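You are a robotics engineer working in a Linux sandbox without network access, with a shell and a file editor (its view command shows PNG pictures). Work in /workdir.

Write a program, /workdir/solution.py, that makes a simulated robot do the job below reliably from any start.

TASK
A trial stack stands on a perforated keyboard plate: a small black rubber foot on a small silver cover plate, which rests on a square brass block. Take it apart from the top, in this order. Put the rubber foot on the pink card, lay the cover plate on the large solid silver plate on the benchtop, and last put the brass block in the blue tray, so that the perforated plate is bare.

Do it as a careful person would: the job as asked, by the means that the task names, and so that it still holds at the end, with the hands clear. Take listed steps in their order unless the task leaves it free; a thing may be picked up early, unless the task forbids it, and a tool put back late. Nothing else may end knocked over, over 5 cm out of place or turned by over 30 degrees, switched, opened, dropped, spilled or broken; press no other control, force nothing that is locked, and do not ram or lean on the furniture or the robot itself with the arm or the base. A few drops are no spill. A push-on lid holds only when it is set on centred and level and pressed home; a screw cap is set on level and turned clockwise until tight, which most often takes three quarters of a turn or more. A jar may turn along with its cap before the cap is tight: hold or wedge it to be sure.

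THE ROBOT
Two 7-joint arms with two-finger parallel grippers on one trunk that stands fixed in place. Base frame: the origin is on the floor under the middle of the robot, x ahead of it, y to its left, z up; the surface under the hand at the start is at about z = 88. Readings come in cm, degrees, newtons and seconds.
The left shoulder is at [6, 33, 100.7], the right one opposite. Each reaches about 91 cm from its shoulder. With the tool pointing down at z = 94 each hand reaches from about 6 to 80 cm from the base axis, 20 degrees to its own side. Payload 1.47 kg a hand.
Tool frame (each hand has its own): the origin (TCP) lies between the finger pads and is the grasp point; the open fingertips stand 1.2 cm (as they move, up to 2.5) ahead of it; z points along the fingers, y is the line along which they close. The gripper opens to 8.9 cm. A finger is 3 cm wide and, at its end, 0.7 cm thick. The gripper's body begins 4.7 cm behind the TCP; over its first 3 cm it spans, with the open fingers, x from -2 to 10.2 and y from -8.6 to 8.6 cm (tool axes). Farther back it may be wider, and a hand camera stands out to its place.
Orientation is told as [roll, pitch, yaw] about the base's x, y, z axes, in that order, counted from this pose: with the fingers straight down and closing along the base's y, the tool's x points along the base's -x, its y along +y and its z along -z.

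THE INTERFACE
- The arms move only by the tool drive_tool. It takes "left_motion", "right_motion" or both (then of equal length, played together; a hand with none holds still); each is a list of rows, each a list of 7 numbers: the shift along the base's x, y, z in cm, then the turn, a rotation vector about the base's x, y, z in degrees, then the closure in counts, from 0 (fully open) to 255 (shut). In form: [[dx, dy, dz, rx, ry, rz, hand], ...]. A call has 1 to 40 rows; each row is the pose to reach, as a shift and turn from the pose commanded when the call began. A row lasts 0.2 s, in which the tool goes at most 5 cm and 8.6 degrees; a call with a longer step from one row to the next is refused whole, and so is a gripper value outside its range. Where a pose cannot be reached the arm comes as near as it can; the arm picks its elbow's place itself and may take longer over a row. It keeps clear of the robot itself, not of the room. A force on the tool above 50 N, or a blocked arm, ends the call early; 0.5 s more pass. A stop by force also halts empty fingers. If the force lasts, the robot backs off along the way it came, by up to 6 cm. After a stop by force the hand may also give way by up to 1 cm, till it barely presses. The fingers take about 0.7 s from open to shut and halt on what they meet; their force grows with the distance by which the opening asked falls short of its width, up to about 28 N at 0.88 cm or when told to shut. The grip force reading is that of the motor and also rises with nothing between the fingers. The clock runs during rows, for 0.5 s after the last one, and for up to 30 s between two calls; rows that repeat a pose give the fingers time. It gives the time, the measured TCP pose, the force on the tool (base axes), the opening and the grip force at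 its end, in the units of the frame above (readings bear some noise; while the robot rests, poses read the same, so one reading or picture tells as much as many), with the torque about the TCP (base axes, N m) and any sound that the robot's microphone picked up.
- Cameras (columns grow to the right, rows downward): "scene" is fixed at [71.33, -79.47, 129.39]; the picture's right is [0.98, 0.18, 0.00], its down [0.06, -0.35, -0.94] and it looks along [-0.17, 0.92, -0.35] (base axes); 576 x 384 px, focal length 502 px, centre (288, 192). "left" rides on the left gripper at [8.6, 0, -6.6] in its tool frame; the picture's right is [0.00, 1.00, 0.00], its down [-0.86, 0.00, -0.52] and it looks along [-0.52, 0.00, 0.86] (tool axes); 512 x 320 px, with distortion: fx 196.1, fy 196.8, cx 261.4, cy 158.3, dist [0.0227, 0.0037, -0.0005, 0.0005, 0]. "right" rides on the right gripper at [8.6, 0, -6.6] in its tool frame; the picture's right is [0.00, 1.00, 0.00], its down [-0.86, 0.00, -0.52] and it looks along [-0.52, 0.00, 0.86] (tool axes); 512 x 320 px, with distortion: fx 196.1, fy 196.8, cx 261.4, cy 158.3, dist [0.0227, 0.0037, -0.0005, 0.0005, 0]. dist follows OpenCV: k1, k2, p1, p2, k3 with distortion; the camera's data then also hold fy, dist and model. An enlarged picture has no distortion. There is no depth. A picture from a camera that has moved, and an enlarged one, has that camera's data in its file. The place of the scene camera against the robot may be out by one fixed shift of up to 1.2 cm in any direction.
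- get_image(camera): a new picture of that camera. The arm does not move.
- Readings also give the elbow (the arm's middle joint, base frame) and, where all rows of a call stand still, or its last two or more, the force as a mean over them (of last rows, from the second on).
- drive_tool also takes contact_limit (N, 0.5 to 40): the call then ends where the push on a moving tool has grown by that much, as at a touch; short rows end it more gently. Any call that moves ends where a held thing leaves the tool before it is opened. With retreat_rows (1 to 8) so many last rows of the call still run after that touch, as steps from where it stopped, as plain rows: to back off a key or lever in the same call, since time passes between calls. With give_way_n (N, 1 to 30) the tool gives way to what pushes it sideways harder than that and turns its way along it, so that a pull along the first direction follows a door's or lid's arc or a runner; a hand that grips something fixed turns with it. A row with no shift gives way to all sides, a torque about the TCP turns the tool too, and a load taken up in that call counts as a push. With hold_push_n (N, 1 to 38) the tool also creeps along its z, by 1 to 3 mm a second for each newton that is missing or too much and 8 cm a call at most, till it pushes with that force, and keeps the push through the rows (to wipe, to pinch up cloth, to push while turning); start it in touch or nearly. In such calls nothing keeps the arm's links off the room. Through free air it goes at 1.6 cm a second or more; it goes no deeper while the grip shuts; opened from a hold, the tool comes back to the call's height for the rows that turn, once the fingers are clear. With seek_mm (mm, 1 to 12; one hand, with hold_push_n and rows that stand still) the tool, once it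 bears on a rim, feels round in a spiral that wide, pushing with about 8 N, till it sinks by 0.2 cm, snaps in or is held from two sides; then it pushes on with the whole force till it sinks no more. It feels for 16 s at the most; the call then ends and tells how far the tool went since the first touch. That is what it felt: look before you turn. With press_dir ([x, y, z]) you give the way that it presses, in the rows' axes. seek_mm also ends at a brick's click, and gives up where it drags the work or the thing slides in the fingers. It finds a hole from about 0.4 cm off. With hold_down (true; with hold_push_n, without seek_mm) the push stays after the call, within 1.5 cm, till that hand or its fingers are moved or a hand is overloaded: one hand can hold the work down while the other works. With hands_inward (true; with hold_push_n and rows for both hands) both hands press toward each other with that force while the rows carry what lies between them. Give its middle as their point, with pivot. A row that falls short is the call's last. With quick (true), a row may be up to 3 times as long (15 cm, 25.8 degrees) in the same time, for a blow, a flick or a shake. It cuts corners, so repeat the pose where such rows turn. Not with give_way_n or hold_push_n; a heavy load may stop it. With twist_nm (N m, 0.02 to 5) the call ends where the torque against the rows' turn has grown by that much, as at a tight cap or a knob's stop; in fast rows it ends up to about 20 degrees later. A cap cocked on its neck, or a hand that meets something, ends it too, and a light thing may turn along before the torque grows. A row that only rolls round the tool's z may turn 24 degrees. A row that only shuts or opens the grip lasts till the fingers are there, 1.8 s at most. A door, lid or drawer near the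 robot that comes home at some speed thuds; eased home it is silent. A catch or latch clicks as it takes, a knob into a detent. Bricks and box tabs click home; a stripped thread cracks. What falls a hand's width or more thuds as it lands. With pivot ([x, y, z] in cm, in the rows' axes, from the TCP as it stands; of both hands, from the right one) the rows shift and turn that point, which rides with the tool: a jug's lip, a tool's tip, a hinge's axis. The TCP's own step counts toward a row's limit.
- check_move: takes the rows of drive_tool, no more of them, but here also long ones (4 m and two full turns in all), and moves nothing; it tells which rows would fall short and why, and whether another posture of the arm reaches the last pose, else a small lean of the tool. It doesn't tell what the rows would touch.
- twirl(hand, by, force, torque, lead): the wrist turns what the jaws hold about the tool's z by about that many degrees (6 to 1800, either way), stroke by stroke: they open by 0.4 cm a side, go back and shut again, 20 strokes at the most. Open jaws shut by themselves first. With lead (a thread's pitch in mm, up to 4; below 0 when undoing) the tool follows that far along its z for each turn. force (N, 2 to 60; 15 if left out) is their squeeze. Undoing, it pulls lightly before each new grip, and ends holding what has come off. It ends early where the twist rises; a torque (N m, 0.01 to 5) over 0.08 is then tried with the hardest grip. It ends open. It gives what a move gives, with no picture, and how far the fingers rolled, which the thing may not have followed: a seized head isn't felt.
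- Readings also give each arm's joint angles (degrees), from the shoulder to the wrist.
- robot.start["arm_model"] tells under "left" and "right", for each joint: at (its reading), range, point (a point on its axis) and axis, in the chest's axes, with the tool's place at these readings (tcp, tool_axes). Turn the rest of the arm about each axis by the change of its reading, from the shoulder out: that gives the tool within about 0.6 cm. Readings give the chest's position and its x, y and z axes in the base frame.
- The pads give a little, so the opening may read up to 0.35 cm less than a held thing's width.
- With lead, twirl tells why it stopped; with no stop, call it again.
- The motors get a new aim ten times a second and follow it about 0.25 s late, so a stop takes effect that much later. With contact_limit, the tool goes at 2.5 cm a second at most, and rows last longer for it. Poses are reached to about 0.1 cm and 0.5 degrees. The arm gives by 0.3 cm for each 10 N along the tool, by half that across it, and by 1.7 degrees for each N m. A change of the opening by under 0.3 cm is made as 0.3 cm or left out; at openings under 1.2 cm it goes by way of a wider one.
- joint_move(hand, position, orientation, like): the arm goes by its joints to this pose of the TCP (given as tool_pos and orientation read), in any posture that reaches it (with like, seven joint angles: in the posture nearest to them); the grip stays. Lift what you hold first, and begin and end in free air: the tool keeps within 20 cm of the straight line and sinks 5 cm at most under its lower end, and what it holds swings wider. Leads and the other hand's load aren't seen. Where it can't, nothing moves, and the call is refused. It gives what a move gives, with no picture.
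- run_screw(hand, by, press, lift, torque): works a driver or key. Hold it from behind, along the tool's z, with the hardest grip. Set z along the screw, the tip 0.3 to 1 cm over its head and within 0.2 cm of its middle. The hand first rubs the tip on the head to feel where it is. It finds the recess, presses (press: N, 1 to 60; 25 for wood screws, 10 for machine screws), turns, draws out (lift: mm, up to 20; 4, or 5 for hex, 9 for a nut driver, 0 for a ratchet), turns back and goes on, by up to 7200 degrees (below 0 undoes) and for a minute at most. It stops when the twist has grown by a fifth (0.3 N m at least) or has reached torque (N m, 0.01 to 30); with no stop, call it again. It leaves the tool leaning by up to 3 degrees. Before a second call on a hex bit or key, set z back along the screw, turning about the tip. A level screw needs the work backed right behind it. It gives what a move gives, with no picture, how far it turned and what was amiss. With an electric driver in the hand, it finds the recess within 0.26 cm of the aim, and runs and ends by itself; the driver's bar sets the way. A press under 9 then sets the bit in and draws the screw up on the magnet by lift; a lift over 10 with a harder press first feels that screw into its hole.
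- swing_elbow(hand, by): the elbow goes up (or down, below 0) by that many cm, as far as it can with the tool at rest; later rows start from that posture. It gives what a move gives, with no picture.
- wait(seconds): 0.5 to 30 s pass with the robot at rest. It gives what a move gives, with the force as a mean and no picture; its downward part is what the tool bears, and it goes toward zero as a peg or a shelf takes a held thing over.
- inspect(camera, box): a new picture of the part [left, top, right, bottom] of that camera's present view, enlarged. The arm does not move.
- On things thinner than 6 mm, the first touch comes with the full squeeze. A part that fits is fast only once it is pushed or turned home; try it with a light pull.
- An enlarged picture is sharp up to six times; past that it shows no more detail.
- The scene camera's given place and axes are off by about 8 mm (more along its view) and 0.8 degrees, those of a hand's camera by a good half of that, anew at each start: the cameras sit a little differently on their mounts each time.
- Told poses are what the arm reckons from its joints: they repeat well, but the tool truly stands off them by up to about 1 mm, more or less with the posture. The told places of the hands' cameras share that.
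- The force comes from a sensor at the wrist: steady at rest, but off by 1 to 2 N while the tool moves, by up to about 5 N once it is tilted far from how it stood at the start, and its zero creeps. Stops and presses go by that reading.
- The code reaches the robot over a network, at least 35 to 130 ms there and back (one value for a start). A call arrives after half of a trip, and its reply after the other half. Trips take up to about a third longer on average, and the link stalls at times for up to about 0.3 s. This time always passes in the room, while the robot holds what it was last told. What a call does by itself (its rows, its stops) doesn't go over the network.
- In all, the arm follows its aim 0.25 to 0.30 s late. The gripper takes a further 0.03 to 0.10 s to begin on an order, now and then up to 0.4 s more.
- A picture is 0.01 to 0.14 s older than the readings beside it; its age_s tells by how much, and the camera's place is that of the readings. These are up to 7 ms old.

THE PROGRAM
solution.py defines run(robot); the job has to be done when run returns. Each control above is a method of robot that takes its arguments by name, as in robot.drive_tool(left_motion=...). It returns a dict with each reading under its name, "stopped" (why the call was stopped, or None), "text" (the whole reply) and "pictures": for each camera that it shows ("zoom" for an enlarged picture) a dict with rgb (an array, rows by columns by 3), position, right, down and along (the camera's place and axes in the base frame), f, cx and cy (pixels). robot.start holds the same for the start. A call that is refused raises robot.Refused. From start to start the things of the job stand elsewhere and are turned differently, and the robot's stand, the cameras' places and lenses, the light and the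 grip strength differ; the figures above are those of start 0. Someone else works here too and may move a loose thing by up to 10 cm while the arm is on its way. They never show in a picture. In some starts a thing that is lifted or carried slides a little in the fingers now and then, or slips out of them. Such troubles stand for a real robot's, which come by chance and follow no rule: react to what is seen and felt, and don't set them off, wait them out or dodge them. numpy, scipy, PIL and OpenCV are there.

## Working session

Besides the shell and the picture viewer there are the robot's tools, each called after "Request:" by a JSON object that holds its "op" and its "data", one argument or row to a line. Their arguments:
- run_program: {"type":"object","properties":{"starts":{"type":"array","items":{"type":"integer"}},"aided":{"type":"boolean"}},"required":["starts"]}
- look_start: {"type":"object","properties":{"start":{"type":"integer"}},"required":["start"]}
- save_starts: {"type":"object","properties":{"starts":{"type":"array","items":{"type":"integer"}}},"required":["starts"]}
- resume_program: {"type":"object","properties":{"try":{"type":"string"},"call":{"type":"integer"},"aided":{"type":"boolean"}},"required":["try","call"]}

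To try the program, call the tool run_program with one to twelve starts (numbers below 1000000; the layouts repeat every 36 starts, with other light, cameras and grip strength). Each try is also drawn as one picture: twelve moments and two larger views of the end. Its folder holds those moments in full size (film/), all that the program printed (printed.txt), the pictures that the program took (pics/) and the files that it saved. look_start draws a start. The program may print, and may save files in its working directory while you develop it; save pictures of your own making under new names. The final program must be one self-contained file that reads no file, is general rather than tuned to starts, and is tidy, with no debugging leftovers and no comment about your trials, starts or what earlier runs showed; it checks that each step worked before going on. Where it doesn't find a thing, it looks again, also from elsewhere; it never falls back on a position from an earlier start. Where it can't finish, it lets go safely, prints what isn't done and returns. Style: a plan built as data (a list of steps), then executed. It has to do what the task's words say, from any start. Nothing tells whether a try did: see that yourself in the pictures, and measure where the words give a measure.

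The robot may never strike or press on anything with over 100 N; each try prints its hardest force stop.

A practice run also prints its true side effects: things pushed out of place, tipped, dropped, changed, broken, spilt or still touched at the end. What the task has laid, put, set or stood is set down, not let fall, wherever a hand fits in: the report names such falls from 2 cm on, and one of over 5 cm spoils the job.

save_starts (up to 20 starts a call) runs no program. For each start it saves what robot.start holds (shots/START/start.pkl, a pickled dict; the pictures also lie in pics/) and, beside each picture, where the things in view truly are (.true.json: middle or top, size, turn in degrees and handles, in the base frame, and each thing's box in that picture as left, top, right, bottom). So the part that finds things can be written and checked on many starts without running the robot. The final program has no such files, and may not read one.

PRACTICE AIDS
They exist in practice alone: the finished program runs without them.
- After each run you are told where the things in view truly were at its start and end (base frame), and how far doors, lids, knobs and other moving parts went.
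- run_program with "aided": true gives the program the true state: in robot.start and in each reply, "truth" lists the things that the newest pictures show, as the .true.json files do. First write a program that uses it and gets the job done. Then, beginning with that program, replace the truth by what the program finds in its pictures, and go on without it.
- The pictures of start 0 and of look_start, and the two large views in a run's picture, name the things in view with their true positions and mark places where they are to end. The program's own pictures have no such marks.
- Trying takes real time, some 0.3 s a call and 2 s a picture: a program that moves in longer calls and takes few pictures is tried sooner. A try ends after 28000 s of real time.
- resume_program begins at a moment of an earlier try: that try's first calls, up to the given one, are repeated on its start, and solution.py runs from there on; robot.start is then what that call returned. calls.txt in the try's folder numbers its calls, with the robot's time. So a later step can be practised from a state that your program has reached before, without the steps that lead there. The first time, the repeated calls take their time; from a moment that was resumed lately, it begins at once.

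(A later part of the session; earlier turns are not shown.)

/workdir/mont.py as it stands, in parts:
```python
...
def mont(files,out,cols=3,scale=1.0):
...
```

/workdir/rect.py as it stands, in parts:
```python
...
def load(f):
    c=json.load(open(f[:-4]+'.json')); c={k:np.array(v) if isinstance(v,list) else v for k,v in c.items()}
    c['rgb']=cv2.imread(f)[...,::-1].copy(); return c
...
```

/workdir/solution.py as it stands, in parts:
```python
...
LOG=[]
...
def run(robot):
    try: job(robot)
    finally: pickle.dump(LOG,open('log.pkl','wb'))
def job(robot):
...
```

Request:
{"op": "run_program", "data": {
  "starts": [0,1,3,4,5,6],
  "aided": true
}}

```text
start 0: the program ran to its end; ended at 125 s after 90 calls; force stops 0; side effects: none; picture: runs/006_start0/film.png
truly, at the start (base frame, cm): rubber foot middle [71.5, 9.4, 90.4], turned -90.0 degrees; index card middle [53.5, 13.0, 88.0], turned -90.0 degrees; arrow key cover plate middle [71.5, 9.3, 89.9], turned -90.0 degrees; short base plate middle [80.7, -8.6, 88.1], turned -91.0 degrees; brass case foot middle [71.5, 9.2, 89.0], turned -90.0 degrees; finished parts tray top [47.7, -11.4, 88.3], turned -143.0 degrees; finished parts tray middle [47.7, -11.4, 89.0], turned -143.0 degrees; red test key middle [65.0, -33.6, 91.5], slid to -0.0 (shut 0.0, open 0.4); yellow test key middle [65.0, -36.0, 91.5], slid to -0.0 (shut 0.0, open 0.4); divider strip middle [75.0, 24.3, 88.1], turned -91.0 degrees; key tester middle [68.0, -38.0, 89.4], turned -90.0 degrees; number-pad switch plate middle [80.0, 9.4, 88.1], turned -89.0 degrees
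truly, at the end (base frame, cm): rubber foot middle [53.6, 13.0, 88.4], turned -96.0 degrees; index card middle [53.5, 13.0, 88.0], turned -90.0 degrees; arrow key cover plate middle [80.6, -8.5, 88.4], turned -90.0 degrees; short base plate middle [80.7, -8.6, 88.1], turned -91.0 degrees; brass case foot middle [47.7, -11.4, 89.1], turned -123.0 degrees; finished parts tray top [47.7, -11.4, 88.3], turned -143.0 degrees; yellow test key middle [65.0, -36.0, 91.5], slid to -0.0 (shut 0.0, open 0.4); red test key middle [65.0, -33.6, 91.5], slid to -0.0 (shut 0.0, open 0.4); key tester middle [68.0, -38.0, 89.4], turned -90.0 degrees
truly, parts that move: red test key slides from 0 (shut) to 4 (open) mm: -0 at the start, -0 to -0 on the way, -0 at the end; yellow test key slides from 0 (shut) to 4 (open) mm: -0 at the start, -0 to -0 on the way, -0 at the end; blue test key slides from 0 (shut) to 4 (open) mm: -0 at the start, -0 to -0 on the way, -0 at the end; green test key slides from 0 (shut) to 4 (open) mm: -0 at the start, -0 to -0 on the way, -0 at the end; key tester switch turns from 9 (shut) to -9 (open) degrees: 9 at the start, 9 to 9 on the way, 9 at the end
D 82.6 arrow key cover plate [71.5, 9.4, 89.9] -90.0 -> [71.3, 9.3, 92.4] -90.0 1
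  carry r 85.7 [79.64, -14.82, 94.16] [-0.1, 18.0, 179.8] F [-0.6, -0.1, -0.3] gap 1.0 28.2  
   MOVED 85.7 arrow key cover plate [71.3, 9.3, 92.4] -90.0 -> [80.6, -8.6, 92.4] -90.0 0
  set r 89.4 [79.71, -14.78, 91.11] [-0.1, 18.0, 179.8] F [-0.1, -0.1, 0.5] gap 1.0 27.9 stopped in row 16 (right hand): the force on the tool changed by as much as was asked; the commanded pose now lies on the row's line, as far along as  
  grip r 90.7 [79.7, -14.78, 91.12] [-0.1, 18.0, 179.8] F [-0.4, 0.0, 0.7] gap 2.2 0.1  
  up r 91.8 [79.68, -14.72, 95.12] [-0.1, 18.0, 179.8] F [-0.4, -0.1, -0.2] gap 2.2 0.0  
  verify r 93.4 [72.86, -9.88, 102.28] [0.0, 31.9, -170.9] F [0.1, -0.6, -0.2] gap 8.88 0.0  
   MOVED 93.4 arrow key cover plate [80.6, -8.6, 92.4] -90.0 -> [80.6, -8.5, 88.4] -90.0 0
  park r 97.0 [34.03, -50.02, 113.95] [-0.2, 10.1, 154.9] F [-0.2, -0.2, 0.4] gap 8.88 0.1  
  look l 100.2 [62.5, 10.7, 96.96] [-0.1, 29.9, 170.1] F [-0.3, 0.7, 0.3] gap 8.88 0.0  
  look l 101.5 [68.44, 9.79, 97.51] [0.0, 24.0, 169.8] F [-0.1, 0.2, 0.0] gap 8.88 0.0  
block left lean 4 hd 0.0 shift 0 cost 1.62
  hover l 103.3 [71.29, 9.23, 94.47] [0.1, 4.3, -180.0] F [-0.1, 0.0, 0.1] gap 6.0 0.0  
  down l 106.6 [71.34, 9.16, 91.08] [0.2, 3.9, -180.0] F [-0.2, 0.1, 0.1] gap 6.0 0.0  
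  grip l 108.0 [71.36, 9.14, 91.09] [-0.1, 3.9, 180.0] F [-0.3, 0.3, -0.2] gap 4.0 28.1  
  lift l 109.8 [71.31, 9.21, 94.01] [-0.1, 3.8, -180.0] F [-0.1, 0.1, -1.8] gap 4.0 27.4  
   MOVED 109.8 brass case foot [71.5, 9.2, 89.0] -90.0 -> [71.5, 9.2, 91.9] -90.0 0
  carry l 113.9 [47.55, -11.28, 94.06] [0.0, 4.1, 147.6] F [0.0, -0.2, -2.0] gap 4.0 28.1  
   MOVED 113.9 brass case foot [71.5, 9.2, 91.9] -90.0 -> [47.7, -11.4, 92.0] -122.0 0
  set l 117.3 [47.58, -11.29, 91.19] [0.0, 4.0, 147.1] F [-0.2, -0.2, -1.8] gap 4.0 28.0 stopped in row 14 (left hand): the force on the tool changed by as much as was asked; the commanded pose now lies on the row's line, as far along as t 
  grip l 118.5 [47.58, -11.29, 91.2] [0.0, 4.0, 147.1] F [-0.1, -0.3, 0.1] gap 5.96 0.2  
  up l 119.8 [47.56, -11.28, 95.19] [0.0, 4.1, 147.0] F [0.0, 0.0, -0.2] gap 5.96 0.0  
  verify l 121.6 [40.51, -8.32, 98.84] [0.2, 31.8, 156.6] F [0.1, 0.1, -0.2] gap 8.88 0.1  
   MOVED 121.6 brass case foot [47.7, -11.4, 92.0] -122.0 -> [47.7, -11.4, 89.1] -123.0 0
  park l 125.3 [34.03, 50.07, 113.96] [0.1, 10.1, -154.7] F [-0.1, 0.2, -0.3] gap 8.88 0.0

start 1: the program ran to its end; ended at 124 s after 89 calls; force stops 0; side effects: none; picture: runs/006_start1/film.png
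truly, at the start (base frame, cm): rubber foot middle [71.5, 9.4, 90.4], turned -90.0 degrees; index card middle [53.5, 13.0, 88.0], turned -90.0 degrees; arrow key cover plate middle [71.5, 9.3, 89.9], turned -90.0 degrees; short base plate middle [80.7, -8.6, 88.1], turned -91.0 degrees; brass case foot middle [71.5, 9.2, 89.0], turned -90.0 degrees; finished parts tray top [55.6, -35.8, 88.3], turned 89.0 degrees; finished parts tray middle [55.6, -35.8, 89.0], turned 89.0 degrees; red test key middle [65.0, -33.6, 91.5], slid to -0.0 (shut 0.0, open 0.4); yellow test key middle [65.0, -36.0, 91.5], slid to -0.0 (shut 0.0, open 0.4); green test key middle [65.0, -38.4, 91.5], slid to -0.0 (shut 0.0, open 0.4); blue test key middle [65.0, -40.8, 91.5], slid to -0.0 (shut 0.0, open 0.4)
truly, at the end (base frame, cm): rubber foot middle [53.5, 12.9, 88.4], turned -96.0 degrees; index card middle [53.5, 13.0, 88.0], turned -90.0 degrees; arrow key cover plate middle [80.6, -8.7, 88.4], turned -90.0 degrees; short base plate middle [80.7, -8.6, 88.1], turned -91.0 degrees; brass case foot middle [55.6, -35.8, 89.1], turned -92.0 degrees; finished parts tray top [55.6, -35.8, 88.3], turned 89.0 degrees; finished parts tray middle [55.6, -35.8, 89.0], turned 89.0 degrees; blue test key middle [65.0, -40.8, 91.5], slid to -0.0 (shut 0.0, open 0.4); green test key middle [65.0, -38.4, 91.5], slid to -0.0 (shut 0.0, open 0.4); yellow test key middle [65.0, -36.0, 91.5], slid to -0.0 (shut 0.0, open 0.4); switch tray middle [66.5, -55.0, 88.9], turned -88.0 degrees; red test key middle [65.0, -33.6, 91.5], slid to -0.0 (shut 0.0, open 0.4); key tester switch middle [69.8, -42.4, 90.8], turned to 9.0 degrees (shut 9.0, open -9.0); key tester middle [68.0, -38.0, 89.4], turned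 -90.0 degrees
truly, parts that move: red test key slides from 0 (shut) to 4 (open) mm: -0 at the start, -0 to -0 on the way, -0 at the end; yellow test key slides from 0 (shut) to 4 (open) mm: -0 at the start, -0 to -0 on the way, -0 at the end; green test key slides from 0 (shut) to 4 (open) mm: -0 at the start, -0 to -0 on the way, -0 at the end; blue test key slides from 0 (shut) to 4 (open) mm: -0 at the start, -0 to -0 on the way, -0 at the end; key tester switch turns from 9 (shut) to -9 (open) degrees: 9 at the start, 9 to 9 on the way, 9 at the end
 85.7 [70.47, 3.14, 94.19] [0.1, 18.1, 180.0] F [0.3, 0.4, -0.2] gap 1.01 27.8  
   MOVED 85.7 arrow key cover plate [71.5, 9.3, 89.9] -90.0 -> [71.5, 9.3, 92.3] -90.0 0
  carry r 88.8 [79.7, -14.85, 94.18] [-0.4, 17.9, 179.8] F [0.4, -0.1, -0.1] gap 1.01 27.7  
   MOVED 88.8 arrow key cover plate [71.5, 9.3, 92.3] -90.0 -> [80.7, -8.7, 92.4] -90.0 0
  set r 92.4 [79.67, -14.82, 91.23] [0.2, 17.9, -180.0] F [0.1, -0.1, 0.3] gap 1.01 27.5 stopped in row 14 (right hand): the force on the tool changed by as much as was asked; the commanded pose now lies on the row's line, as far along as  
  grip r 93.6 [79.67, -14.83, 91.24] [0.2, 17.9, -180.0] F [0.1, -0.6, 0.5] gap 2.21 0.0  
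  up r 94.8 [79.67, -14.83, 95.23] [0.2, 17.9, -180.0] F [0.4, 0.0, 0.0] gap 2.21 0.0  
  verify r 96.5 [72.9, -9.9, 102.19] [0.1, 32.0, -170.7] F [0.2, -0.2, 0.2] gap 8.88 0.1  
   MOVED 96.5 arrow key cover plate [80.7, -8.7, 92.4] -90.0 -> [80.6, -8.7, 88.4] -90.0 0
  look r 98.5 [62.77, 6.64, 97.04] [-0.2, 29.7, -163.8] F [0.3, -0.3, -0.1] gap 8.88 0.0  
  look r 100.0 [68.46, 8.31, 97.4] [0.0, 24.1, -163.7] F [0.2, -0.1, -0.2] gap 8.88 0.1  
block right lean 24 hd 0.0 shift 0 cost 19.2
  hover r 101.7 [70.58, 9.18, 94.92] [0.2, 24.0, -179.8] F [0.1, 0.3, 0.2] gap 5.99 0.0  
  down r 105.1 [70.49, 9.16, 91.31] [0.2, 24.0, -179.8] F [0.3, 0.1, -0.1] gap 5.99 0.1  
  grip r 106.5 [70.49, 9.14, 91.34] [-0.2, 23.9, 179.8] F [0.9, 0.8, 0.4] gap 4.0 28.1  
  lift r 108.5 [70.49, 9.28, 94.31] [0.1, 24.5, 179.9] F [0.4, -0.3, -1.8] gap 4.0 27.9  
   MOVED 108.5 brass case foot [71.5, 9.0, 89.0] -90.0 -> [71.5, 9.1, 92.0] -90.0 1
  carry r 114.2 [54.57, -35.84, 94.37] [-0.1, 23.7, 177.9] F [0.3, 0.0, -1.7] gap 4.0 27.6  
   MOVED 114.2 brass case foot [71.5, 9.1, 92.0] -90.0 -> [55.5, -35.9, 92.0] -92.0 0
  set r 117.8 [54.68, -35.72, 91.44] [-0.1, 23.7, 177.9] F [0.5, 0.1, -1.8] gap 4.0 28.1 stopped in row 14 (right hand): the force on the tool changed by as much as was asked; the commanded pose now lies on the row's line, as far along as  
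  grip r 119.0 [54.69, -35.71, 91.45] [-0.1, 23.7, 177.9] F [0.4, 0.3, 0.0] gap 5.96 0.1  
  up r 120.2 [54.59, -35.74, 95.46] [-0.1, 24.0, 177.4] F [0.5, -0.3, 0.0] gap 5.96 0.1  
  verify r 121.5 [47.88, -35.56, 98.71] [0.4, 31.9, 178.9] F [0.7, -0.3, -0.2] gap 8.88 0.1  
   MOVED 121.5 brass case foot [55.5, -35.9, 92.0] -92.0 -> [55.6, -35.8, 89.1] -92.0 0
  park r 123.8 [33.98, -50.03, 114.16] [-0.1, 10.1, 154.8] F [0.2, -0.2, 0.1] gap 8.88 0.1

start 3: the program ran to its end; ended at 126 s after 89 calls; force stops 0; side effects: none; picture: runs/006_start3/film.png
truly, at the start (base frame, cm): rubber foot middle [61.5, 9.4, 90.4], turned -90.0 degrees; index card middle [43.5, 13.0, 88.0], turned -90.0 degrees; arrow key cover plate middle [61.5, 9.3, 89.9], turned -90.0 degrees; short base plate middle [70.7, -8.6, 88.1], turned -91.0 degrees; brass case foot middle [61.5, 9.2, 89.0], turned -90.0 degrees; finished parts tray top [34.6, -27.4, 88.3], turned 23.0 degrees; finished parts tray middle [34.6, -27.4, 89.0], turned 23.0 degrees; red test key middle [55.0, -33.6, 91.5], slid to -0.0 (shut 0.0, open 0.4); yellow test key middle [55.0, -36.0, 91.5], slid to -0.0 (shut 0.0, open 0.4); green test key middle [55.0, -38.4, 91.5], slid to -0.0 (shut 0.0, open 0.4); blue test key middle [55.0, -40.8, 91.5], slid to -0.0 (shut 0.0, open 0.4); key tester middle [58.0, -38.0, 89.4], turned -90.0 degrees; key tester switch middle [59.8, -42.4, 90.8], turned to 9.0 degrees (shut 9.0, open -9.0); number-pad switch plate middle [70.0, 9.4, 88.1], turned -89.0 degrees; divider strip middle [65.0, 24.3, 88.1], turned -91.0 degrees; red-stem key switch middle [54.7, -51.5, 89.2], turned -66.0 degrees
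truly, at the end (base frame, cm): rubber foot middle [43.5, 13.0, 88.4], turned -99.0 degrees; index card middle [43.5, 13.0, 88.0], turned -90.0 degrees; arrow key cover plate middle [70.7, -8.5, 88.4], turned -90.0 degrees; short base plate middle [70.7, -8.6, 88.1], turned -91.0 degrees; brass case foot middle [34.5, -27.4, 89.1], turned -83.0 degrees; finished parts tray top [34.6, -27.4, 88.3], turned 23.0 degrees; blue test key middle [55.0, -40.8, 91.5], slid to -0.0 (shut 0.0, open 0.4); red-stem key switch middle [54.7, -51.5, 89.2], turned -66.0 degrees; brown-stem key switch middle [54.7, -54.8, 89.2], turned -96.0 degrees; green test key middle [55.0, -38.4, 91.5], slid to -0.0 (shut 0.0, open 0.4); blue-stem key switch middle [54.6, -59.0, 89.2], turned -71.0 degrees; yellow test key middle [55.0, -36.0, 91.5], slid to -0.0 (shut 0.0, open 0.4); finished parts tray middle [34.6, -27.4, 89.0], turned 23.0 degrees; switch tray middle [56.5, -55.0, 88.9], turned -88.0 degrees; keycap middle [53.0, -67.8, 91.1], turned -90.0 degrees; red test key middle [55.0, -33.6, 91.5], slid to -0.0 (shut 0.0, open 0.4)
truly, parts that move: red test key slides from 0 (shut) to 4 (open) mm: -0 at the start, -0 to -0 on the way, -0 at the end; yellow test key slides from 0 (shut) to 4 (open) mm: -0 at the start, -0 to -0 on the way, -0 at the end; green test key slides from 0 (shut) to 4 (open) mm: -0 at the start, -0 to -0 on the way, -0 at the end; blue test key slides from 0 (shut) to 4 (open) mm: -0 at the start, -0 to -0 on the way, -0 at the end; key tester switch turns from 9 (shut) to -9 (open) degrees: 9 at the start, 9 to 9 on the way, 9 at the end
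 [61.07, 3.12, 93.85] [0.2, -0.1, -180.0] F [0.3, -0.1, -0.7] gap 0.97 28.1  
   MOVED 86.0 arrow key cover plate [61.5, 9.2, 89.9] -90.0 -> [61.5, 9.3, 92.5] -90.0 0
  carry r 89.2 [70.24, -14.84, 93.8] [-0.3, -0.1, -179.9] F [0.2, -0.1, -0.7] gap 0.97 28.1  
   MOVED 89.2 arrow key cover plate [61.5, 9.3, 92.5] -90.0 -> [70.7, -8.7, 92.5] -90.0 1
  set r 92.8 [70.25, -14.8, 90.88] [-0.1, 0.0, -179.9] F [0.2, -0.2, 0.4] gap 0.97 28.2 stopped in row 14 (right hand): the force on the tool changed by as much as was asked; the commanded pose now lies on the row's line, as far along as  
  grip r 94.0 [70.26, -14.8, 90.9] [-0.1, 0.1, -179.9] F [0.3, -0.1, 0.6] gap 2.16 0.0  
  up r 95.3 [70.25, -14.78, 94.87] [-0.2, 0.1, -179.9] F [0.2, -0.3, 0.0] gap 2.16 0.0  
  verify r 97.3 [62.99, -10.09, 102.37] [0.0, 32.0, -169.9] F [0.3, 0.2, -0.3] gap 8.83 0.0  
   MOVED 97.3 arrow key cover plate [70.7, -8.7, 92.5] -90.0 -> [70.7, -8.5, 88.4] -90.0 0
  look r 99.5 [52.78, 6.32, 97.02] [0.3, 30.3, -161.0] F [0.6, 0.0, -0.2] gap 8.83 0.0  
  look r 101.0 [58.53, 8.13, 97.37] [-0.1, 23.6, -161.6] F [0.2, -0.2, -0.3] gap 8.83 0.0  
block right lean 4 hd 0.0 shift 0 cost 1.2
  hover r 103.0 [61.33, 9.24, 94.6] [-0.1, 4.1, -179.9] F [0.4, -0.4, -0.2] gap 6.03 0.0  
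  down r 106.4 [61.37, 9.13, 91.05] [0.0, 4.1, 179.6] F [0.2, -0.3, -0.1] gap 6.03 0.0  
  grip r 107.9 [61.34, 9.16, 91.06] [-0.1, 4.1, 179.7] F [0.0, -0.4, -0.2] gap 4.0 28.0  
  lift r 109.8 [61.36, 9.19, 93.99] [0.0, 3.9, -179.8] F [0.1, -0.3, -1.8] gap 4.0 27.3  
   MOVED 109.8 brass case foot [61.5, 9.1, 89.0] -91.0 -> [61.5, 9.1, 91.9] -90.0 0
  carry r 115.4 [34.43, -27.43, 94.07] [0.3, 3.8, -172.4] F [-0.1, -0.1, -1.9] gap 4.0 28.0  
   MOVED 115.4 brass case foot [61.5, 9.1, 91.9] -90.0 -> [34.5, -27.4, 91.9] -83.0 0
  set r 118.9 [34.41, -27.43, 91.27] [0.0, 4.2, -172.4] F [0.2, -0.2, -2.1] gap 4.0 28.1 stopped in row 14 (right hand): the force on the tool changed by as much as was asked; the commanded pose now lies on the row's line, as far along as  
  grip r 120.1 [34.43, -27.43, 91.27] [0.0, 4.2, -172.4] F [0.3, -0.4, -0.1] gap 5.96 0.0  
  up r 121.4 [34.46, -27.39, 95.23] [0.0, 4.2, -172.4] F [0.1, -0.4, -0.1] gap 5.96 0.1  
  verify r 123.2 [26.85, -28.13, 98.81] [0.1, 31.9, -174.3] F [0.7, 0.0, -0.2] gap 8.88 0.0  
   MOVED 123.2 brass case foot [34.5, -27.4, 91.9] -83.0 -> [34.5, -27.4, 89.1] -83.0 0
  park r 125.7 [34.02, -50.07, 114.05] [-0.4, 9.9, 155.0] F [0.1, -0.3, -0.1] gap 8.88 0.0

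start 4: the program ran to its end; ended at 132 s after 90 calls; force stops 0; side effects: none; picture: runs/006_start4/film.png
truly, at the start (base frame, cm): rubber foot middle [71.5, 4.4, 90.4], turned -90.0 degrees; index card middle [53.5, 8.0, 88.0], turned -90.0 degrees; arrow key cover plate middle [71.5, 4.3, 89.9], turned -90.0 degrees; short base plate middle [80.7, -13.6, 88.1], turned -91.0 degrees; brass case foot middle [71.5, 4.2, 89.0], turned -90.0 degrees; finished parts tray top [56.8, -6.0, 88.3], turned 163.0 degrees; finished parts tray middle [56.8, -6.0, 89.0], turned 163.0 degrees
truly, at the end (base frame, cm): rubber foot middle [53.5, 7.9, 88.4], turned -98.0 degrees; index card middle [53.5, 8.0, 88.0], turned -90.0 degrees; arrow key cover plate middle [78.6, -13.5, 88.4], turned -90.0 degrees; short base plate middle [80.7, -13.6, 88.1], turned -91.0 degrees; brass case foot middle [56.9, -6.0, 89.1], turned -116.0 degrees; finished parts tray top [56.8, -6.0, 88.3], turned 163.0 degrees; blue test key middle [65.0, -45.8, 91.5], slid to -0.0 (shut 0.0, open 0.4); green test key middle [65.0, -43.4, 91.5], slid to -0.0 (shut 0.0, open 0.4); yellow test key middle [65.0, -41.0, 91.5], slid to -0.0 (shut 0.0, open 0.4); red test key middle [65.0, -38.6, 91.5], slid to -0.0 (shut 0.0, open 0.4); red-stem key switch middle [64.7, -56.5, 89.2], turned -66.0 degrees; brown-stem key switch middle [64.7, -59.8, 89.2], turned -96.0 degrees; blue-stem key switch middle [64.6, -64.0, 89.2], turned -71.0 degrees; switch tray middle [66.5, -60.0, 88.9], turned -88.0 degrees; key tester middle [68.0, -43.0, 89.4], turned -90.0 degrees; key tester switch middle [69.8, -47.4, 90.8], turned to 9.0 degrees (shut 9.0, open -9.0)
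truly, parts that move: blue test key slides from 0 (shut) to 4 (open) mm: -0 at the start, -0 to -0 on the way, -0 at the end; green test key slides from 0 (shut) to 4 (open) mm: -0 at the start, -0 to -0 on the way, -0 at the end; yellow test key slides from 0 (shut) to 4 (open) mm: -0 at the start, -0 to -0 on the way, -0 at the end; red test key slides from 0 (shut) to 4 (open) mm: -0 at the start, -0 to -0 on the way, -0 at the end; key tester switch turns from 9 (shut) to -9 (open) degrees: 9 at the start, 9 to 9 on the way, 9 at the end
6.0  
   MOVED 89.2 arrow key cover plate [71.4, 4.4, 89.9] -90.0 -> [71.3, 4.4, 92.5] -90.0 0
  carry r 92.2 [77.96, -19.86, 94.0] [0.2, 10.0, -180.0] F [-0.1, 0.3, -0.5] gap 0.99 26.1  
   MOVED 92.2 arrow key cover plate [71.3, 4.4, 92.5] -90.0 -> [78.6, -13.6, 92.4] -90.0 0
  set r 96.0 [77.94, -19.81, 91.01] [0.2, 10.0, -180.0] F [-0.1, 0.0, 0.5] gap 0.99 25.7 stopped in row 15 (right hand): the force on the tool changed by as much as was asked; the commanded pose now lies on the row's line, as far along as  
  grip r 97.3 [77.94, -19.82, 91.03] [0.2, 10.0, -180.0] F [0.2, -0.3, 0.5] gap 2.16 0.1  
  up r 98.6 [77.93, -19.82, 95.05] [0.1, 10.0, -180.0] F [0.0, 0.0, -0.2] gap 2.16 0.0  
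  verify r 100.4 [70.81, -14.59, 102.2] [-0.4, 31.9, -172.6] F [0.0, -0.1, 0.1] gap 8.88 0.0  
   MOVED 100.4 arrow key cover plate [78.6, -13.6, 92.4] -90.0 -> [78.6, -13.5, 88.4] -90.0 0
  park r 103.9 [34.04, -49.97, 113.96] [0.2, 10.3, 155.2] F [0.0, 0.2, -0.2] gap 8.88 0.2  
  look l 107.5 [62.53, 6.0, 96.96] [-0.1, 30.1, 168.1] F [0.1, 0.2, 0.5] gap 8.88 0.0  
  look l 109.0 [68.5, 4.84, 97.45] [0.0, 23.7, 168.3] F [-0.1, 0.5, 0.3] gap 8.88 0.1  
block left lean 8 hd 0.0 shift 0 cost 2.4
  hover l 111.0 [71.14, 4.27, 94.65] [-0.1, 8.1, 179.9] F [-0.1, 0.2, 0.0] gap 6.0 0.0  
  down l 114.4 [71.13, 4.13, 91.15] [-0.1, 8.2, 179.9] F [0.1, 0.4, 0.1] gap 6.0 0.1  
  grip l 115.9 [71.13, 4.17, 91.17] [0.2, 8.4, 179.9] F [0.7, 0.0, 0.8] gap 3.99 25.8  
  lift l 117.9 [71.17, 4.16, 94.05] [-0.2, 7.8, 179.9] F [0.1, 0.1, -1.6] gap 3.99 25.9  
   MOVED 117.9 brass case foot [71.5, 4.2, 89.0] -90.0 -> [71.5, 4.1, 91.9] -90.0 0
  carry l 120.7 [56.46, -5.83, 94.18] [0.0, 7.8, 153.9] F [-0.1, -0.1, -1.5] gap 3.99 26.2  
   MOVED 120.7 brass case foot [71.5, 4.1, 91.9] -90.0 -> [56.8, -6.0, 92.0] -116.0 0
  set l 124.2 [56.55, -5.9, 91.26] [0.2, 8.1, 153.9] F [0.5, 0.1, -1.4] gap 3.99 26.0 stopped in row 14 (left hand): the force on the tool changed by as much as was asked; the commanded pose now lies on the row's line, as far along as t 
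  grip l 125.5 [56.55, -5.89, 91.27] [0.2, 8.1, 154.0] F [0.5, 0.2, 0.5] gap 5.97 0.0  
  up l 126.7 [56.55, -5.85, 95.3] [0.2, 8.1, 154.0] F [-0.1, 0.3, 0.4] gap 5.97 0.0  
  verify l 128.4 [49.39, -3.5, 98.72] [0.1, 32.0, 160.8] F [0.0, 0.3, 0.3] gap 8.88 0.0  
   MOVED 128.4 brass case foot [56.8, -6.0, 92.0] -116.0 -> [56.9, -6.0, 89.1] -116.0 0
  park l 132.1 [33.96, 50.06, 114.08] [-0.3, 10.0, -154.9] F [-0.2, -0.1, 0.0] gap 8.88 0.0

start 5: the program ran to its end; ended at 115 s after 88 calls; force stops 0; side effects: none; picture: runs/006_start5/film.png
truly, at the start (base frame, cm): rubber foot middle [71.5, -0.6, 90.4], turned -90.0 degrees; index card middle [53.5, 3.0, 88.0], turned -90.0 degrees; arrow key cover plate middle [71.5, -0.7, 89.9], turned -90.0 degrees; short base plate middle [80.7, -18.6, 88.1], turned -91.0 degrees; brass case foot middle [71.5, -0.8, 89.0], turned -90.0 degrees; finished parts tray top [51.0, -36.6, 88.3], turned -14.0 degrees; finished parts tray middle [51.0, -36.6, 89.0], turned -14.0 degrees
truly, at the end (base frame, cm): rubber foot middle [53.6, 2.9, 88.4], turned -80.0 degrees; index card middle [53.5, 3.0, 88.0], turned -90.0 degrees; arrow key cover plate middle [78.6, -18.5, 88.4], turned -90.0 degrees; short base plate middle [80.7, -18.6, 88.1], turned -91.0 degrees; brass case foot middle [51.1, -36.6, 89.1], turned -93.0 degrees; finished parts tray top [51.0, -36.6, 88.3], turned -14.0 degrees; finished parts tray middle [51.0, -36.6, 89.0], turned -14.0 degrees; aluminium offcut middle [60.2, 56.5, 88.1], turned -26.0 degrees; blue test key middle [65.0, -50.8, 91.5], slid to -0.0 (shut 0.0, open 0.4); green test key middle [65.0, -48.4, 91.5], slid to -0.0 (shut 0.0, open 0.4); yellow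 test key middle [65.0, -46.0, 91.5], slid to -0.0 (shut 0.0, open 0.4); red test key middle [65.0, -43.6, 91.5], slid to -0.0 (shut 0.0, open 0.4); red-stem key switch middle [64.7, -61.5, 89.2], turned -66.0 degrees; key tester middle [68.0, -48.0, 89.4], turned -90.0 degrees; brown-stem key switch middle [64.7, -64.8, 89.2], turned -96.0 degrees; key tester switch middle [69.8, -52.4, 90.8], turned to 9.0 degrees (shut 9.0, open -9.0)
truly, parts that move: yellow test key slides from 0 (shut) to 4 (open) mm: -0 at the start, -0 to -0 on the way, -0 at the end; green test key slides from 0 (shut) to 4 (open) mm: -0 at the start, -0 to -0 on the way, -0 at the end; red test key slides from 0 (shut) to 4 (open) mm: -0 at the start, -0 to -0 on the way, -0 at the end; blue test key slides from 0 (shut) to 4 (open) mm: -0 at the start, -0 to -0 on the way, -0 at the end; key tester switch turns from 9 (shut) to -9 (open) degrees: 9 at the start, 9 to 9 on the way, 9 at the end
.67, -6.94, 94.08] [0.1, 10.0, 180.0] F [0.5, 0.2, -0.4] gap 0.99 20.7  
   MOVED 78.0 arrow key cover plate [71.4, -0.6, 89.9] -90.0 -> [71.3, -0.7, 92.4] -90.0 0
  carry r 80.8 [77.95, -24.76, 94.03] [0.1, 10.0, 180.0] F [0.2, 0.0, -0.5] gap 0.99 20.8  
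   MOVED 80.8 arrow key cover plate [71.3, -0.7, 92.4] -90.0 -> [78.6, -18.5, 92.1] -90.0 2
  set r 84.5 [77.95, -24.79, 91.08] [0.1, 10.0, 180.0] F [-0.3, 0.8, 0.2] gap 0.99 20.8 stopped in row 15 (right hand): the force on the tool changed by as much as was asked; the commanded pose now lies on the row's line, as far along as  
  grip r 85.6 [77.95, -24.8, 91.1] [0.1, 10.0, 180.0] F [0.2, 0.6, 0.0] gap 2.19 0.1  
  up r 86.8 [77.91, -24.79, 95.05] [0.1, 10.0, 180.0] F [0.1, 0.7, -0.2] gap 2.19 0.0  
  verify r 88.4 [70.84, -19.24, 101.96] [0.0, 32.1, -174.3] F [1.1, 1.0, -0.3] gap 8.88 0.1  
   MOVED 88.4 arrow key cover plate [78.6, -18.5, 92.1] -90.0 -> [78.6, -18.5, 88.4] -90.0 0
  look r 90.5 [62.57, -2.81, 97.05] [0.0, 30.0, -166.7] F [0.4, 0.7, 0.2] gap 8.88 0.1  
  look r 92.0 [68.46, -1.42, 97.41] [-0.2, 23.7, -166.8] F [0.5, 0.8, 0.1] gap 8.88 0.1  
block right lean 12 hd 0.0 shift 0 cost 3.5999999999999996
  hover r 93.6 [71.0, -0.68, 94.73] [0.0, 12.1, 179.9] F [0.6, 0.6, 0.2] gap 5.97 0.1  
  down r 96.9 [70.95, -0.75, 91.2] [0.0, 12.2, 179.9] F [0.2, 0.8, -0.3] gap 5.97 0.0  
  grip r 98.3 [70.94, -0.74, 91.19] [0.0, 12.2, 179.9] F [0.1, 0.8, -0.2] gap 3.99 20.9  
  lift r 100.1 [70.99, -0.68, 94.18] [0.0, 12.1, 179.9] F [0.1, 0.6, -1.7] gap 3.99 20.2  
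   MOVED 100.1 brass case foot [71.5, -0.8, 89.0] -90.0 -> [71.5, -0.7, 92.0] -90.0 0
  carry r 105.2 [50.49, -36.59, 94.14] [0.2, 11.9, 177.2] F [0.3, 0.9, -2.2] gap 3.99 21.0  
   MOVED 105.2 brass case foot [71.5, -0.7, 92.0] -90.0 -> [51.0, -36.6, 92.0] -93.0 0
  set r 108.7 [50.54, -36.55, 91.27] [0.2, 12.0, 176.7] F [0.9, 0.5, 0.0] gap 3.99 20.7 stopped in row 14 (right hand): the force on the tool changed by as much as was asked; the commanded pose now lies on the row's line, as far along as  
  grip r 109.9 [50.54, -36.55, 91.27] [0.2, 12.0, 176.7] F [0.6, 0.7, 0.3] gap 5.97 0.1  
  up r 111.1 [50.49, -36.57, 95.3] [0.2, 12.1, 176.7] F [0.9, 0.4, -0.2] gap 5.97 0.1  
  verify r 112.7 [43.19, -36.27, 98.82] [-0.3, 32.1, 177.8] F [0.9, 0.5, 0.1] gap 8.88 0.1  
   MOVED 112.7 brass case foot [51.0, -36.6, 92.0] -93.0 -> [51.1, -36.6, 89.1] -93.0 0
  park r 114.6 [34.04, -50.0, 113.97] [0.3, 9.8, 154.8] F [0.3, 0.5, -0.1] gap 8.88 0.0

start 6: the program ran to its end; ended at 125 s after 90 calls; force stops 0; side effects: none; picture: runs/006_start6/film.png
truly, at the start (base frame, cm): rubber foot middle [71.5, 14.4, 90.4], turned -90.0 degrees; index card middle [53.5, 18.0, 88.0], turned -90.0 degrees; arrow key cover plate middle [71.5, 14.3, 89.9], turned -90.0 degrees; short base plate middle [80.7, -3.5, 88.1], turned -91.0 degrees; brass case foot middle [71.5, 14.3, 89.0], turned -90.0 degrees; finished parts tray top [45.3, -17.0, 88.3], turned 81.0 degrees; finished parts tray middle [45.3, -17.0, 89.0], turned 81.0 degrees; aluminium offcut middle [60.2, 71.5, 88.1], turned -26.0 degrees; red test key middle [65.0, -28.6, 91.5], slid to -0.0 (shut 0.0, open 0.4); yellow test key middle [65.0, -31.0, 91.5], slid to -0.0 (shut 0.0, open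 0.4); green test key middle [65.0, -33.4, 91.5], slid to -0.0 (shut 0.0, open 0.4)
truly, at the end (base frame, cm): rubber foot middle [53.5, 17.8, 88.4], turned -93.0 degrees; index card middle [53.5, 18.0, 88.0], turned -90.0 degrees; arrow key cover plate middle [80.6, -3.4, 88.4], turned -90.0 degrees; short base plate middle [80.7, -3.5, 88.1], turned -91.0 degrees; brass case foot middle [45.2, -17.0, 89.1], turned -126.0 degrees; finished parts tray top [45.3, -17.0, 88.3], turned 81.0 degrees; switch tray middle [66.5, -50.0, 88.9], turned -88.0 degrees; keycap display block middle [63.0, -66.0, 89.3], turned -90.0 degrees; finished parts tray middle [45.3, -17.0, 89.0], turned 81.0 degrees; red test key middle [65.0, -28.6, 91.5], slid to -0.0 (shut 0.0, open 0.4); key tester switch middle [69.8, -37.4, 90.8], turned to 9.0 degrees (shut 9.0, open -9.0)
truly, parts that move: red test key slides from 0 (shut) to 4 (open) mm: -0 at the start, -0 to -0 on the way, -0 at the end; yellow test key slides from 0 (shut) to 4 (open) mm: -0 at the start, -0 to -0 on the way, -0 at the end; green test key slides from 0 (shut) to 4 (open) mm: -0 at the start, -0 to -0 on the way, -0 at the end; blue test key slides from 0 (shut) to 4 (open) mm: -0 at the start, -0 to -0 on the way, -0 at the end; key tester switch turns from 9 (shut) to -9 (open) degrees: 9 at the start, 9 to 9 on the way, 9 at the end; soldering heat dial turns from 0 (shut) to 180 (open) degrees: -0 at the start, -0 to -0 on the way, -0 at the end
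rrow key cover plate [71.4, 14.4, 89.9] -90.0 -> [71.4, 14.3, 92.4] -90.0 1
  carry r 84.9 [79.53, -9.7, 94.23] [0.1, 22.1, -179.9] F [0.0, -0.7, -1.1] gap 1.01 27.4  
   MOVED 84.9 arrow key cover plate [71.4, 14.3, 92.4] -90.0 -> [80.6, -3.5, 92.4] -90.0 0
  set r 88.4 [79.52, -9.69, 91.17] [0.1, 22.1, -179.9] F [0.0, -0.8, -0.3] gap 1.01 27.7 stopped in row 14 (right hand): the force on the tool changed by as much as was asked; the commanded pose now lies on the row's line, as far along as  
  grip r 89.6 [79.52, -9.69, 91.18] [0.1, 22.1, -179.9] F [0.2, -0.9, 0.0] gap 2.18 0.1  
  up r 90.8 [79.5, -9.64, 95.16] [0.1, 22.1, -179.9] F [0.1, -0.7, -0.6] gap 2.18 0.0  
  verify r 92.3 [72.91, -4.98, 102.24] [0.0, 32.0, -169.1] F [-0.4, -1.2, -1.1] gap 8.89 0.0  
   MOVED 92.3 arrow key cover plate [80.6, -3.5, 92.4] -90.0 -> [80.6, -3.4, 88.4] -90.0 0
  park r 96.0 [34.01, -50.1, 113.97] [-0.1, 10.0, 154.7] F [-0.2, 0.0, -0.4] gap 8.89 0.2  
  look l 99.0 [62.42, 15.54, 96.95] [-0.1, 29.9, 171.9] F [0.8, -0.8, 0.2] gap 8.89 0.0  
  look l 100.3 [68.4, 14.69, 97.51] [0.0, 24.0, 172.1] F [0.0, -0.9, -0.2] gap 8.89 0.0  
block left lean 0 hd 0.0 shift 0 cost 2.1
  hover l 102.1 [71.45, 14.36, 94.4] [0.3, 0.1, -180.0] F [-0.2, 0.3, -0.3] gap 5.97 0.1  
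  down l 105.4 [71.53, 14.33, 90.98] [-0.2, 0.2, 180.0] F [0.0, -0.2, 0.2] gap 5.97 0.1  
  grip l 106.7 [71.52, 14.31, 90.97] [-0.2, 0.2, 180.0] F [0.0, 0.0, 0.1] gap 4.02 27.4  
  lift l 108.5 [71.53, 14.31, 93.9] [-0.3, -0.3, 180.0] F [0.1, -0.2, -2.1] gap 4.02 27.9  
   MOVED 108.5 brass case foot [71.5, 14.3, 89.0] -90.0 -> [71.5, 14.3, 91.9] -90.0 1
  carry l 113.6 [45.3, -16.98, 93.96] [0.1, 0.1, 143.9] F [0.0, 0.1, -2.2] gap 4.02 27.9  
   MOVED 113.6 brass case foot [71.5, 14.3, 91.9] -90.0 -> [45.2, -17.0, 92.0] -126.0 0
  set l 117.0 [45.28, -17.04, 91.06] [0.0, 0.1, 143.7] F [0.0, 0.1, -1.9] gap 4.02 28.0 stopped in row 14 (left hand): the force on the tool changed by as much as was asked; the commanded pose now lies on the row's line, as far along as t 
  grip l 118.2 [45.28, -17.05, 91.07] [0.0, 0.1, 143.7] F [0.3, -0.2, -0.5] gap 5.97 0.1  
  up l 119.3 [45.31, -17.06, 95.1] [0.0, 0.2, 143.7] F [0.2, 0.0, -0.5] gap 5.97 0.0  
  verify l 121.3 [38.26, -13.55, 98.73] [0.2, 31.6, 153.9] F [0.4, -0.8, -0.5] gap 8.89 0.0  
   MOVED 121.3 brass case foot [45.2, -17.0, 92.0] -126.0 -> [45.2, -17.0, 89.1] -126.0 0
  park l 125.4 [34.0, 50.01, 114.05] [0.1, 10.1, -155.2] F [0.7, -0.5, -0.2] gap 8.89 0.0
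```

```bash
cd /workdir; ls runs/006_start0; grep -h "LOST\|!!!" runs/006*/printed.txt; grep "MOVED" runs/006*/printed.txt | grep -v "rubber\|cover\|brass"; for s in 0 1 3 4 5 6; do grep -A7 '^foot' runs/006_start$s/printed.txt | cut -c1-150 | grep -v 'hover\|MOVED'; done; python3 - <<'E'
import pickle,mont
ims=[]
for s in (0,1,3,4,5,6):
    L=pickle.load(open(f'runs/006_start{s}/log.pkl','rb'))
    ims+=[l['pic']['rgb'][...,::-1] for l in L if l['tag']=='survey']
mont.mont(ims,'v/a.png',3,1)
E
```

```text
calls.txt
film
film.png
log.pkl
pics
printed.txt
solution.py
foot left lean 6 hd -9.90718126852657 shift 0 cost 1.9981436253705311
  down l 53.0 [71.69, 9.38, 92.78] [0.1, 6.1, 169.9] F [-0.1, 0.2, 0.2] gap 3.28 0.1  
  grip l 54.2 [71.67, 9.37, 92.96] [0.1, 6.1, 169.9] F [-0.5, -0.2, 2.8] gap 1.68 11.5  
  lift l 55.5 [71.67, 9.39, 94.12] [0.1, 6.1, 170.0] F [-0.2, -0.1, -0.2] gap 1.68 11.2  
  carry l 58.4 [53.67, 12.97, 94.29] [-0.3, 5.8, 164.0] F [0.0, 0.4, -0.2] gap 1.68 11.0  
foot left lean 6 hd -9.90718126852657 shift 0 cost 1.9981436253705311
  down l 54.5 [71.66, 9.36, 92.68] [0.1, 6.1, 170.2] F [0.2, -0.3, 0.0] gap 3.33 0.1  
  grip l 56.3 [71.66, 9.37, 92.69] [0.1, 6.1, 170.2] F [0.2, -0.4, -0.1] gap 1.79 28.0  
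  lift l 57.8 [71.68, 9.4, 94.4] [0.1, 6.1, 170.2] F [-0.3, 0.2, 0.0] gap 1.79 28.1  
  carry l 60.8 [53.69, 12.9, 94.3] [0.1, 5.6, 164.0] F [0.3, -0.3, -0.1] gap 1.79 28.4  
foot left lean 0 hd -11.51821065583755 shift 0 cost 0.23036421311675098
  down l 54.5 [61.51, 9.35, 92.66] [0.0, 0.0, 168.6] F [0.1, -0.1, 0.2] gap 3.28 0.1  
  grip l 56.6 [61.51, 9.35, 92.66] [0.0, 0.0, 168.6] F [0.0, -0.4, 0.2] gap 1.83 27.3  
  lift l 58.1 [61.54, 9.41, 94.17] [0.0, 0.0, 168.6] F [0.0, -0.6, 0.1] gap 1.83 27.4  
  carry l 61.1 [43.44, 13.05, 94.27] [-0.2, -0.2, 160.4] F [0.1, -0.1, -0.1] gap 1.83 27.9  
foot left lean 10 hd -11.794032643318547 shift 0 cost 3.235880652866371
  down l 56.1 [71.69, 4.45, 92.84] [0.3, 9.9, 168.3] F [0.2, 0.1, 0.4] gap 3.27 0.0  
  grip l 57.6 [71.7, 4.41, 92.98] [0.2, 10.0, 168.3] F [-0.1, -0.1, 2.8] gap 1.68 10.3  
  lift l 60.0 [71.59, 4.26, 94.27] [-0.1, 9.6, 168.2] F [0.2, 0.1, 0.7] gap 1.68 11.5  
  carry l 63.0 [53.61, 7.94, 94.37] [0.1, 10.5, 160.8] F [0.3, 0.2, 0.2] gap 1.68 10.7  
foot right lean 12 hd 13.159799761400539 shift 0 cost 3.8631959952280104
  down r 53.5 [71.61, -0.59, 92.92] [0.0, 12.3, -166.9] F [0.2, 0.5, 0.0] gap 3.27 0.1  
  grip r 54.7 [71.58, -0.59, 93.02] [0.0, 12.3, -166.9] F [0.5, 0.8, 1.9] gap 1.71 9.4  
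  lift r 56.2 [71.6, -0.57, 94.38] [0.0, 12.2, -166.9] F [0.3, 0.5, -0.7] gap 1.71 10.3  
  carry r 59.2 [53.5, 3.09, 94.43] [0.0, 11.7, -154.3] F [0.3, 0.6, -0.1] gap 1.71 9.7  
foot left lean 2 hd -7.92646375254427 shift 0 cost 0.7585292750508854
  down l 52.7 [71.55, 14.38, 92.67] [-0.2, 2.2, 172.0] F [0.3, -0.3, -0.3] gap 3.28 0.0  
  grip l 53.9 [71.55, 14.37, 92.68] [-0.1, 2.2, 172.0] F [0.2, -0.2, -0.2] gap 1.87 21.5  
  lift l 55.3 [71.55, 14.43, 94.26] [-0.2, 1.7, 171.9] F [0.2, -0.2, -0.2] gap 1.87 21.2  
  carry l 58.1 [53.55, 18.02, 94.21] [0.1, 2.3, 167.9] F [0.1, -0.3, -0.2] gap 1.87 21.4  
```

View /workdir/v/a.png

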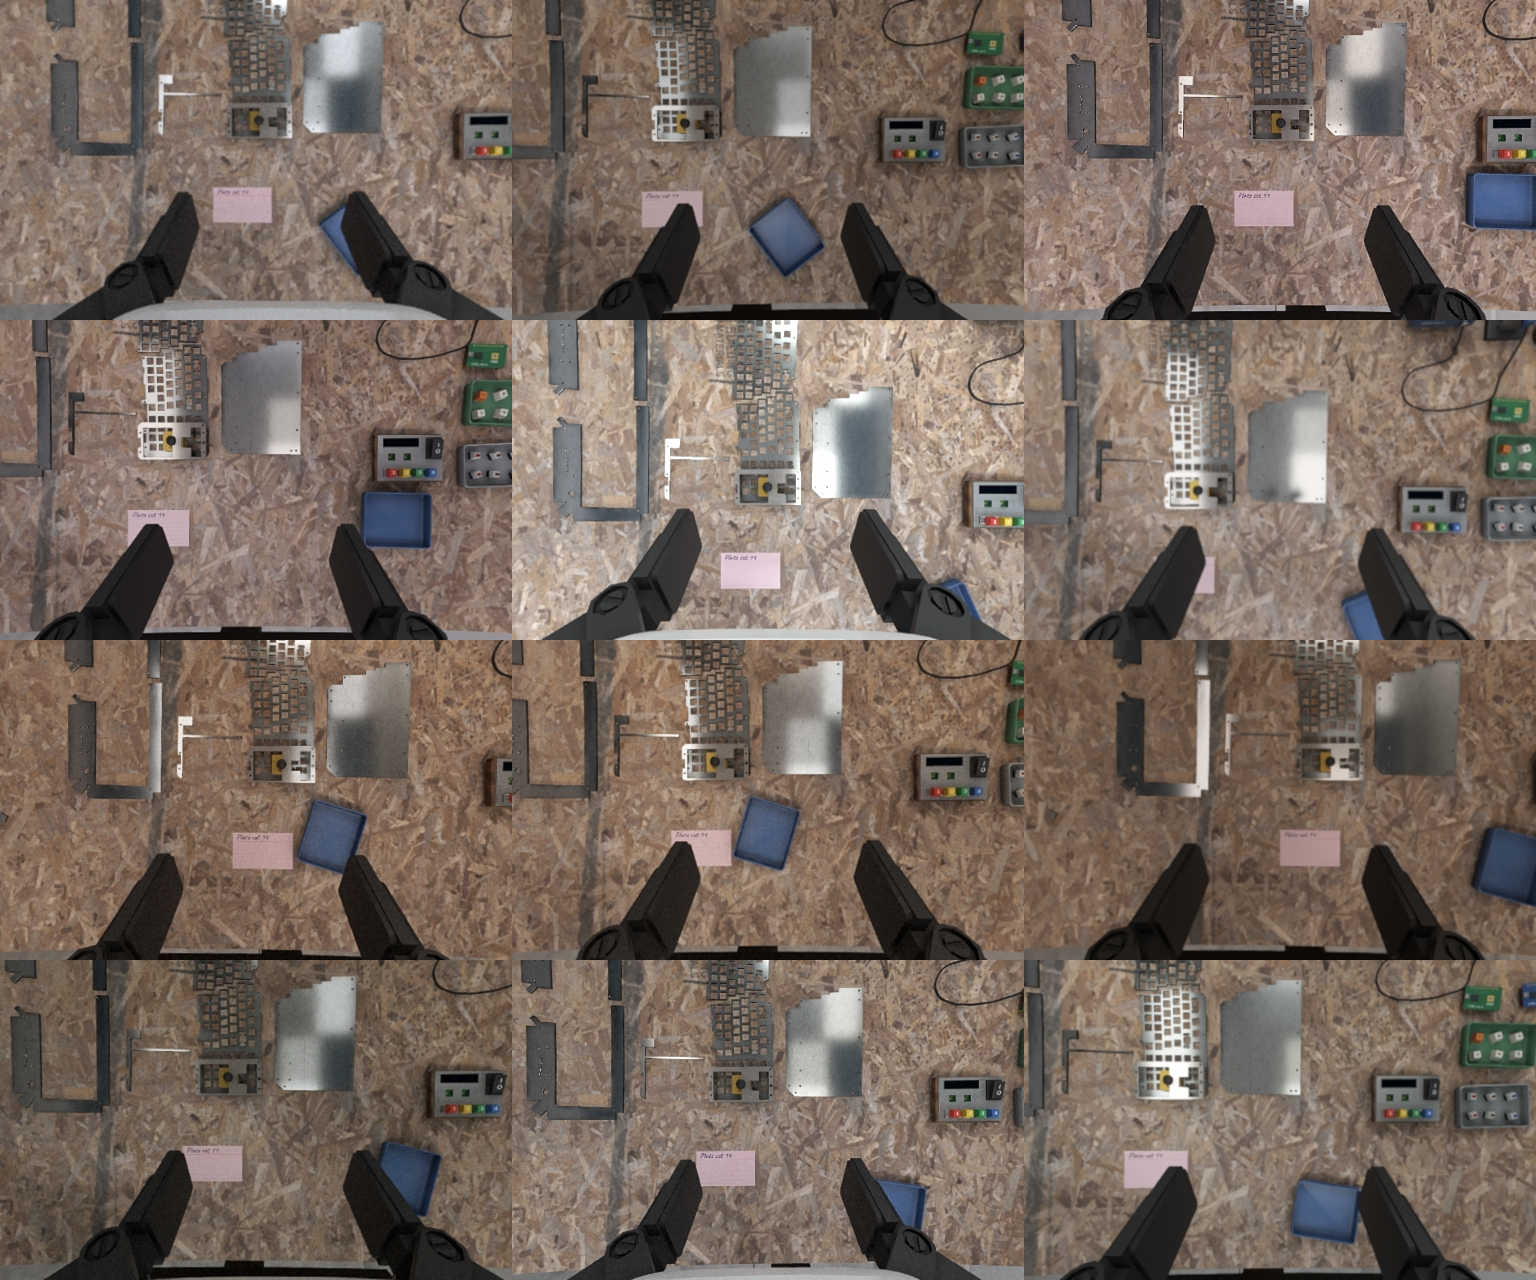

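```bash
cd /workdir; python3 - <<'E'
s=open('solution.py').read()
s=s.replace("LOG=[]\n","LOG=[]\nOUT=[]\ndef print(*a): OUT.append(' '.join(map(str,a)))\n",1)
s=s.replace("finally: pickle.dump(LOG,open('log.pkl','wb'))","finally: pickle.dump(LOG,open('log.pkl','wb')); open('log.txt','w').write('\\n'.join(OUT)+'\\n')")
open('solution.py','w').write(s)
E
cp solution.py aided1.py
```

```text
(no output)
```

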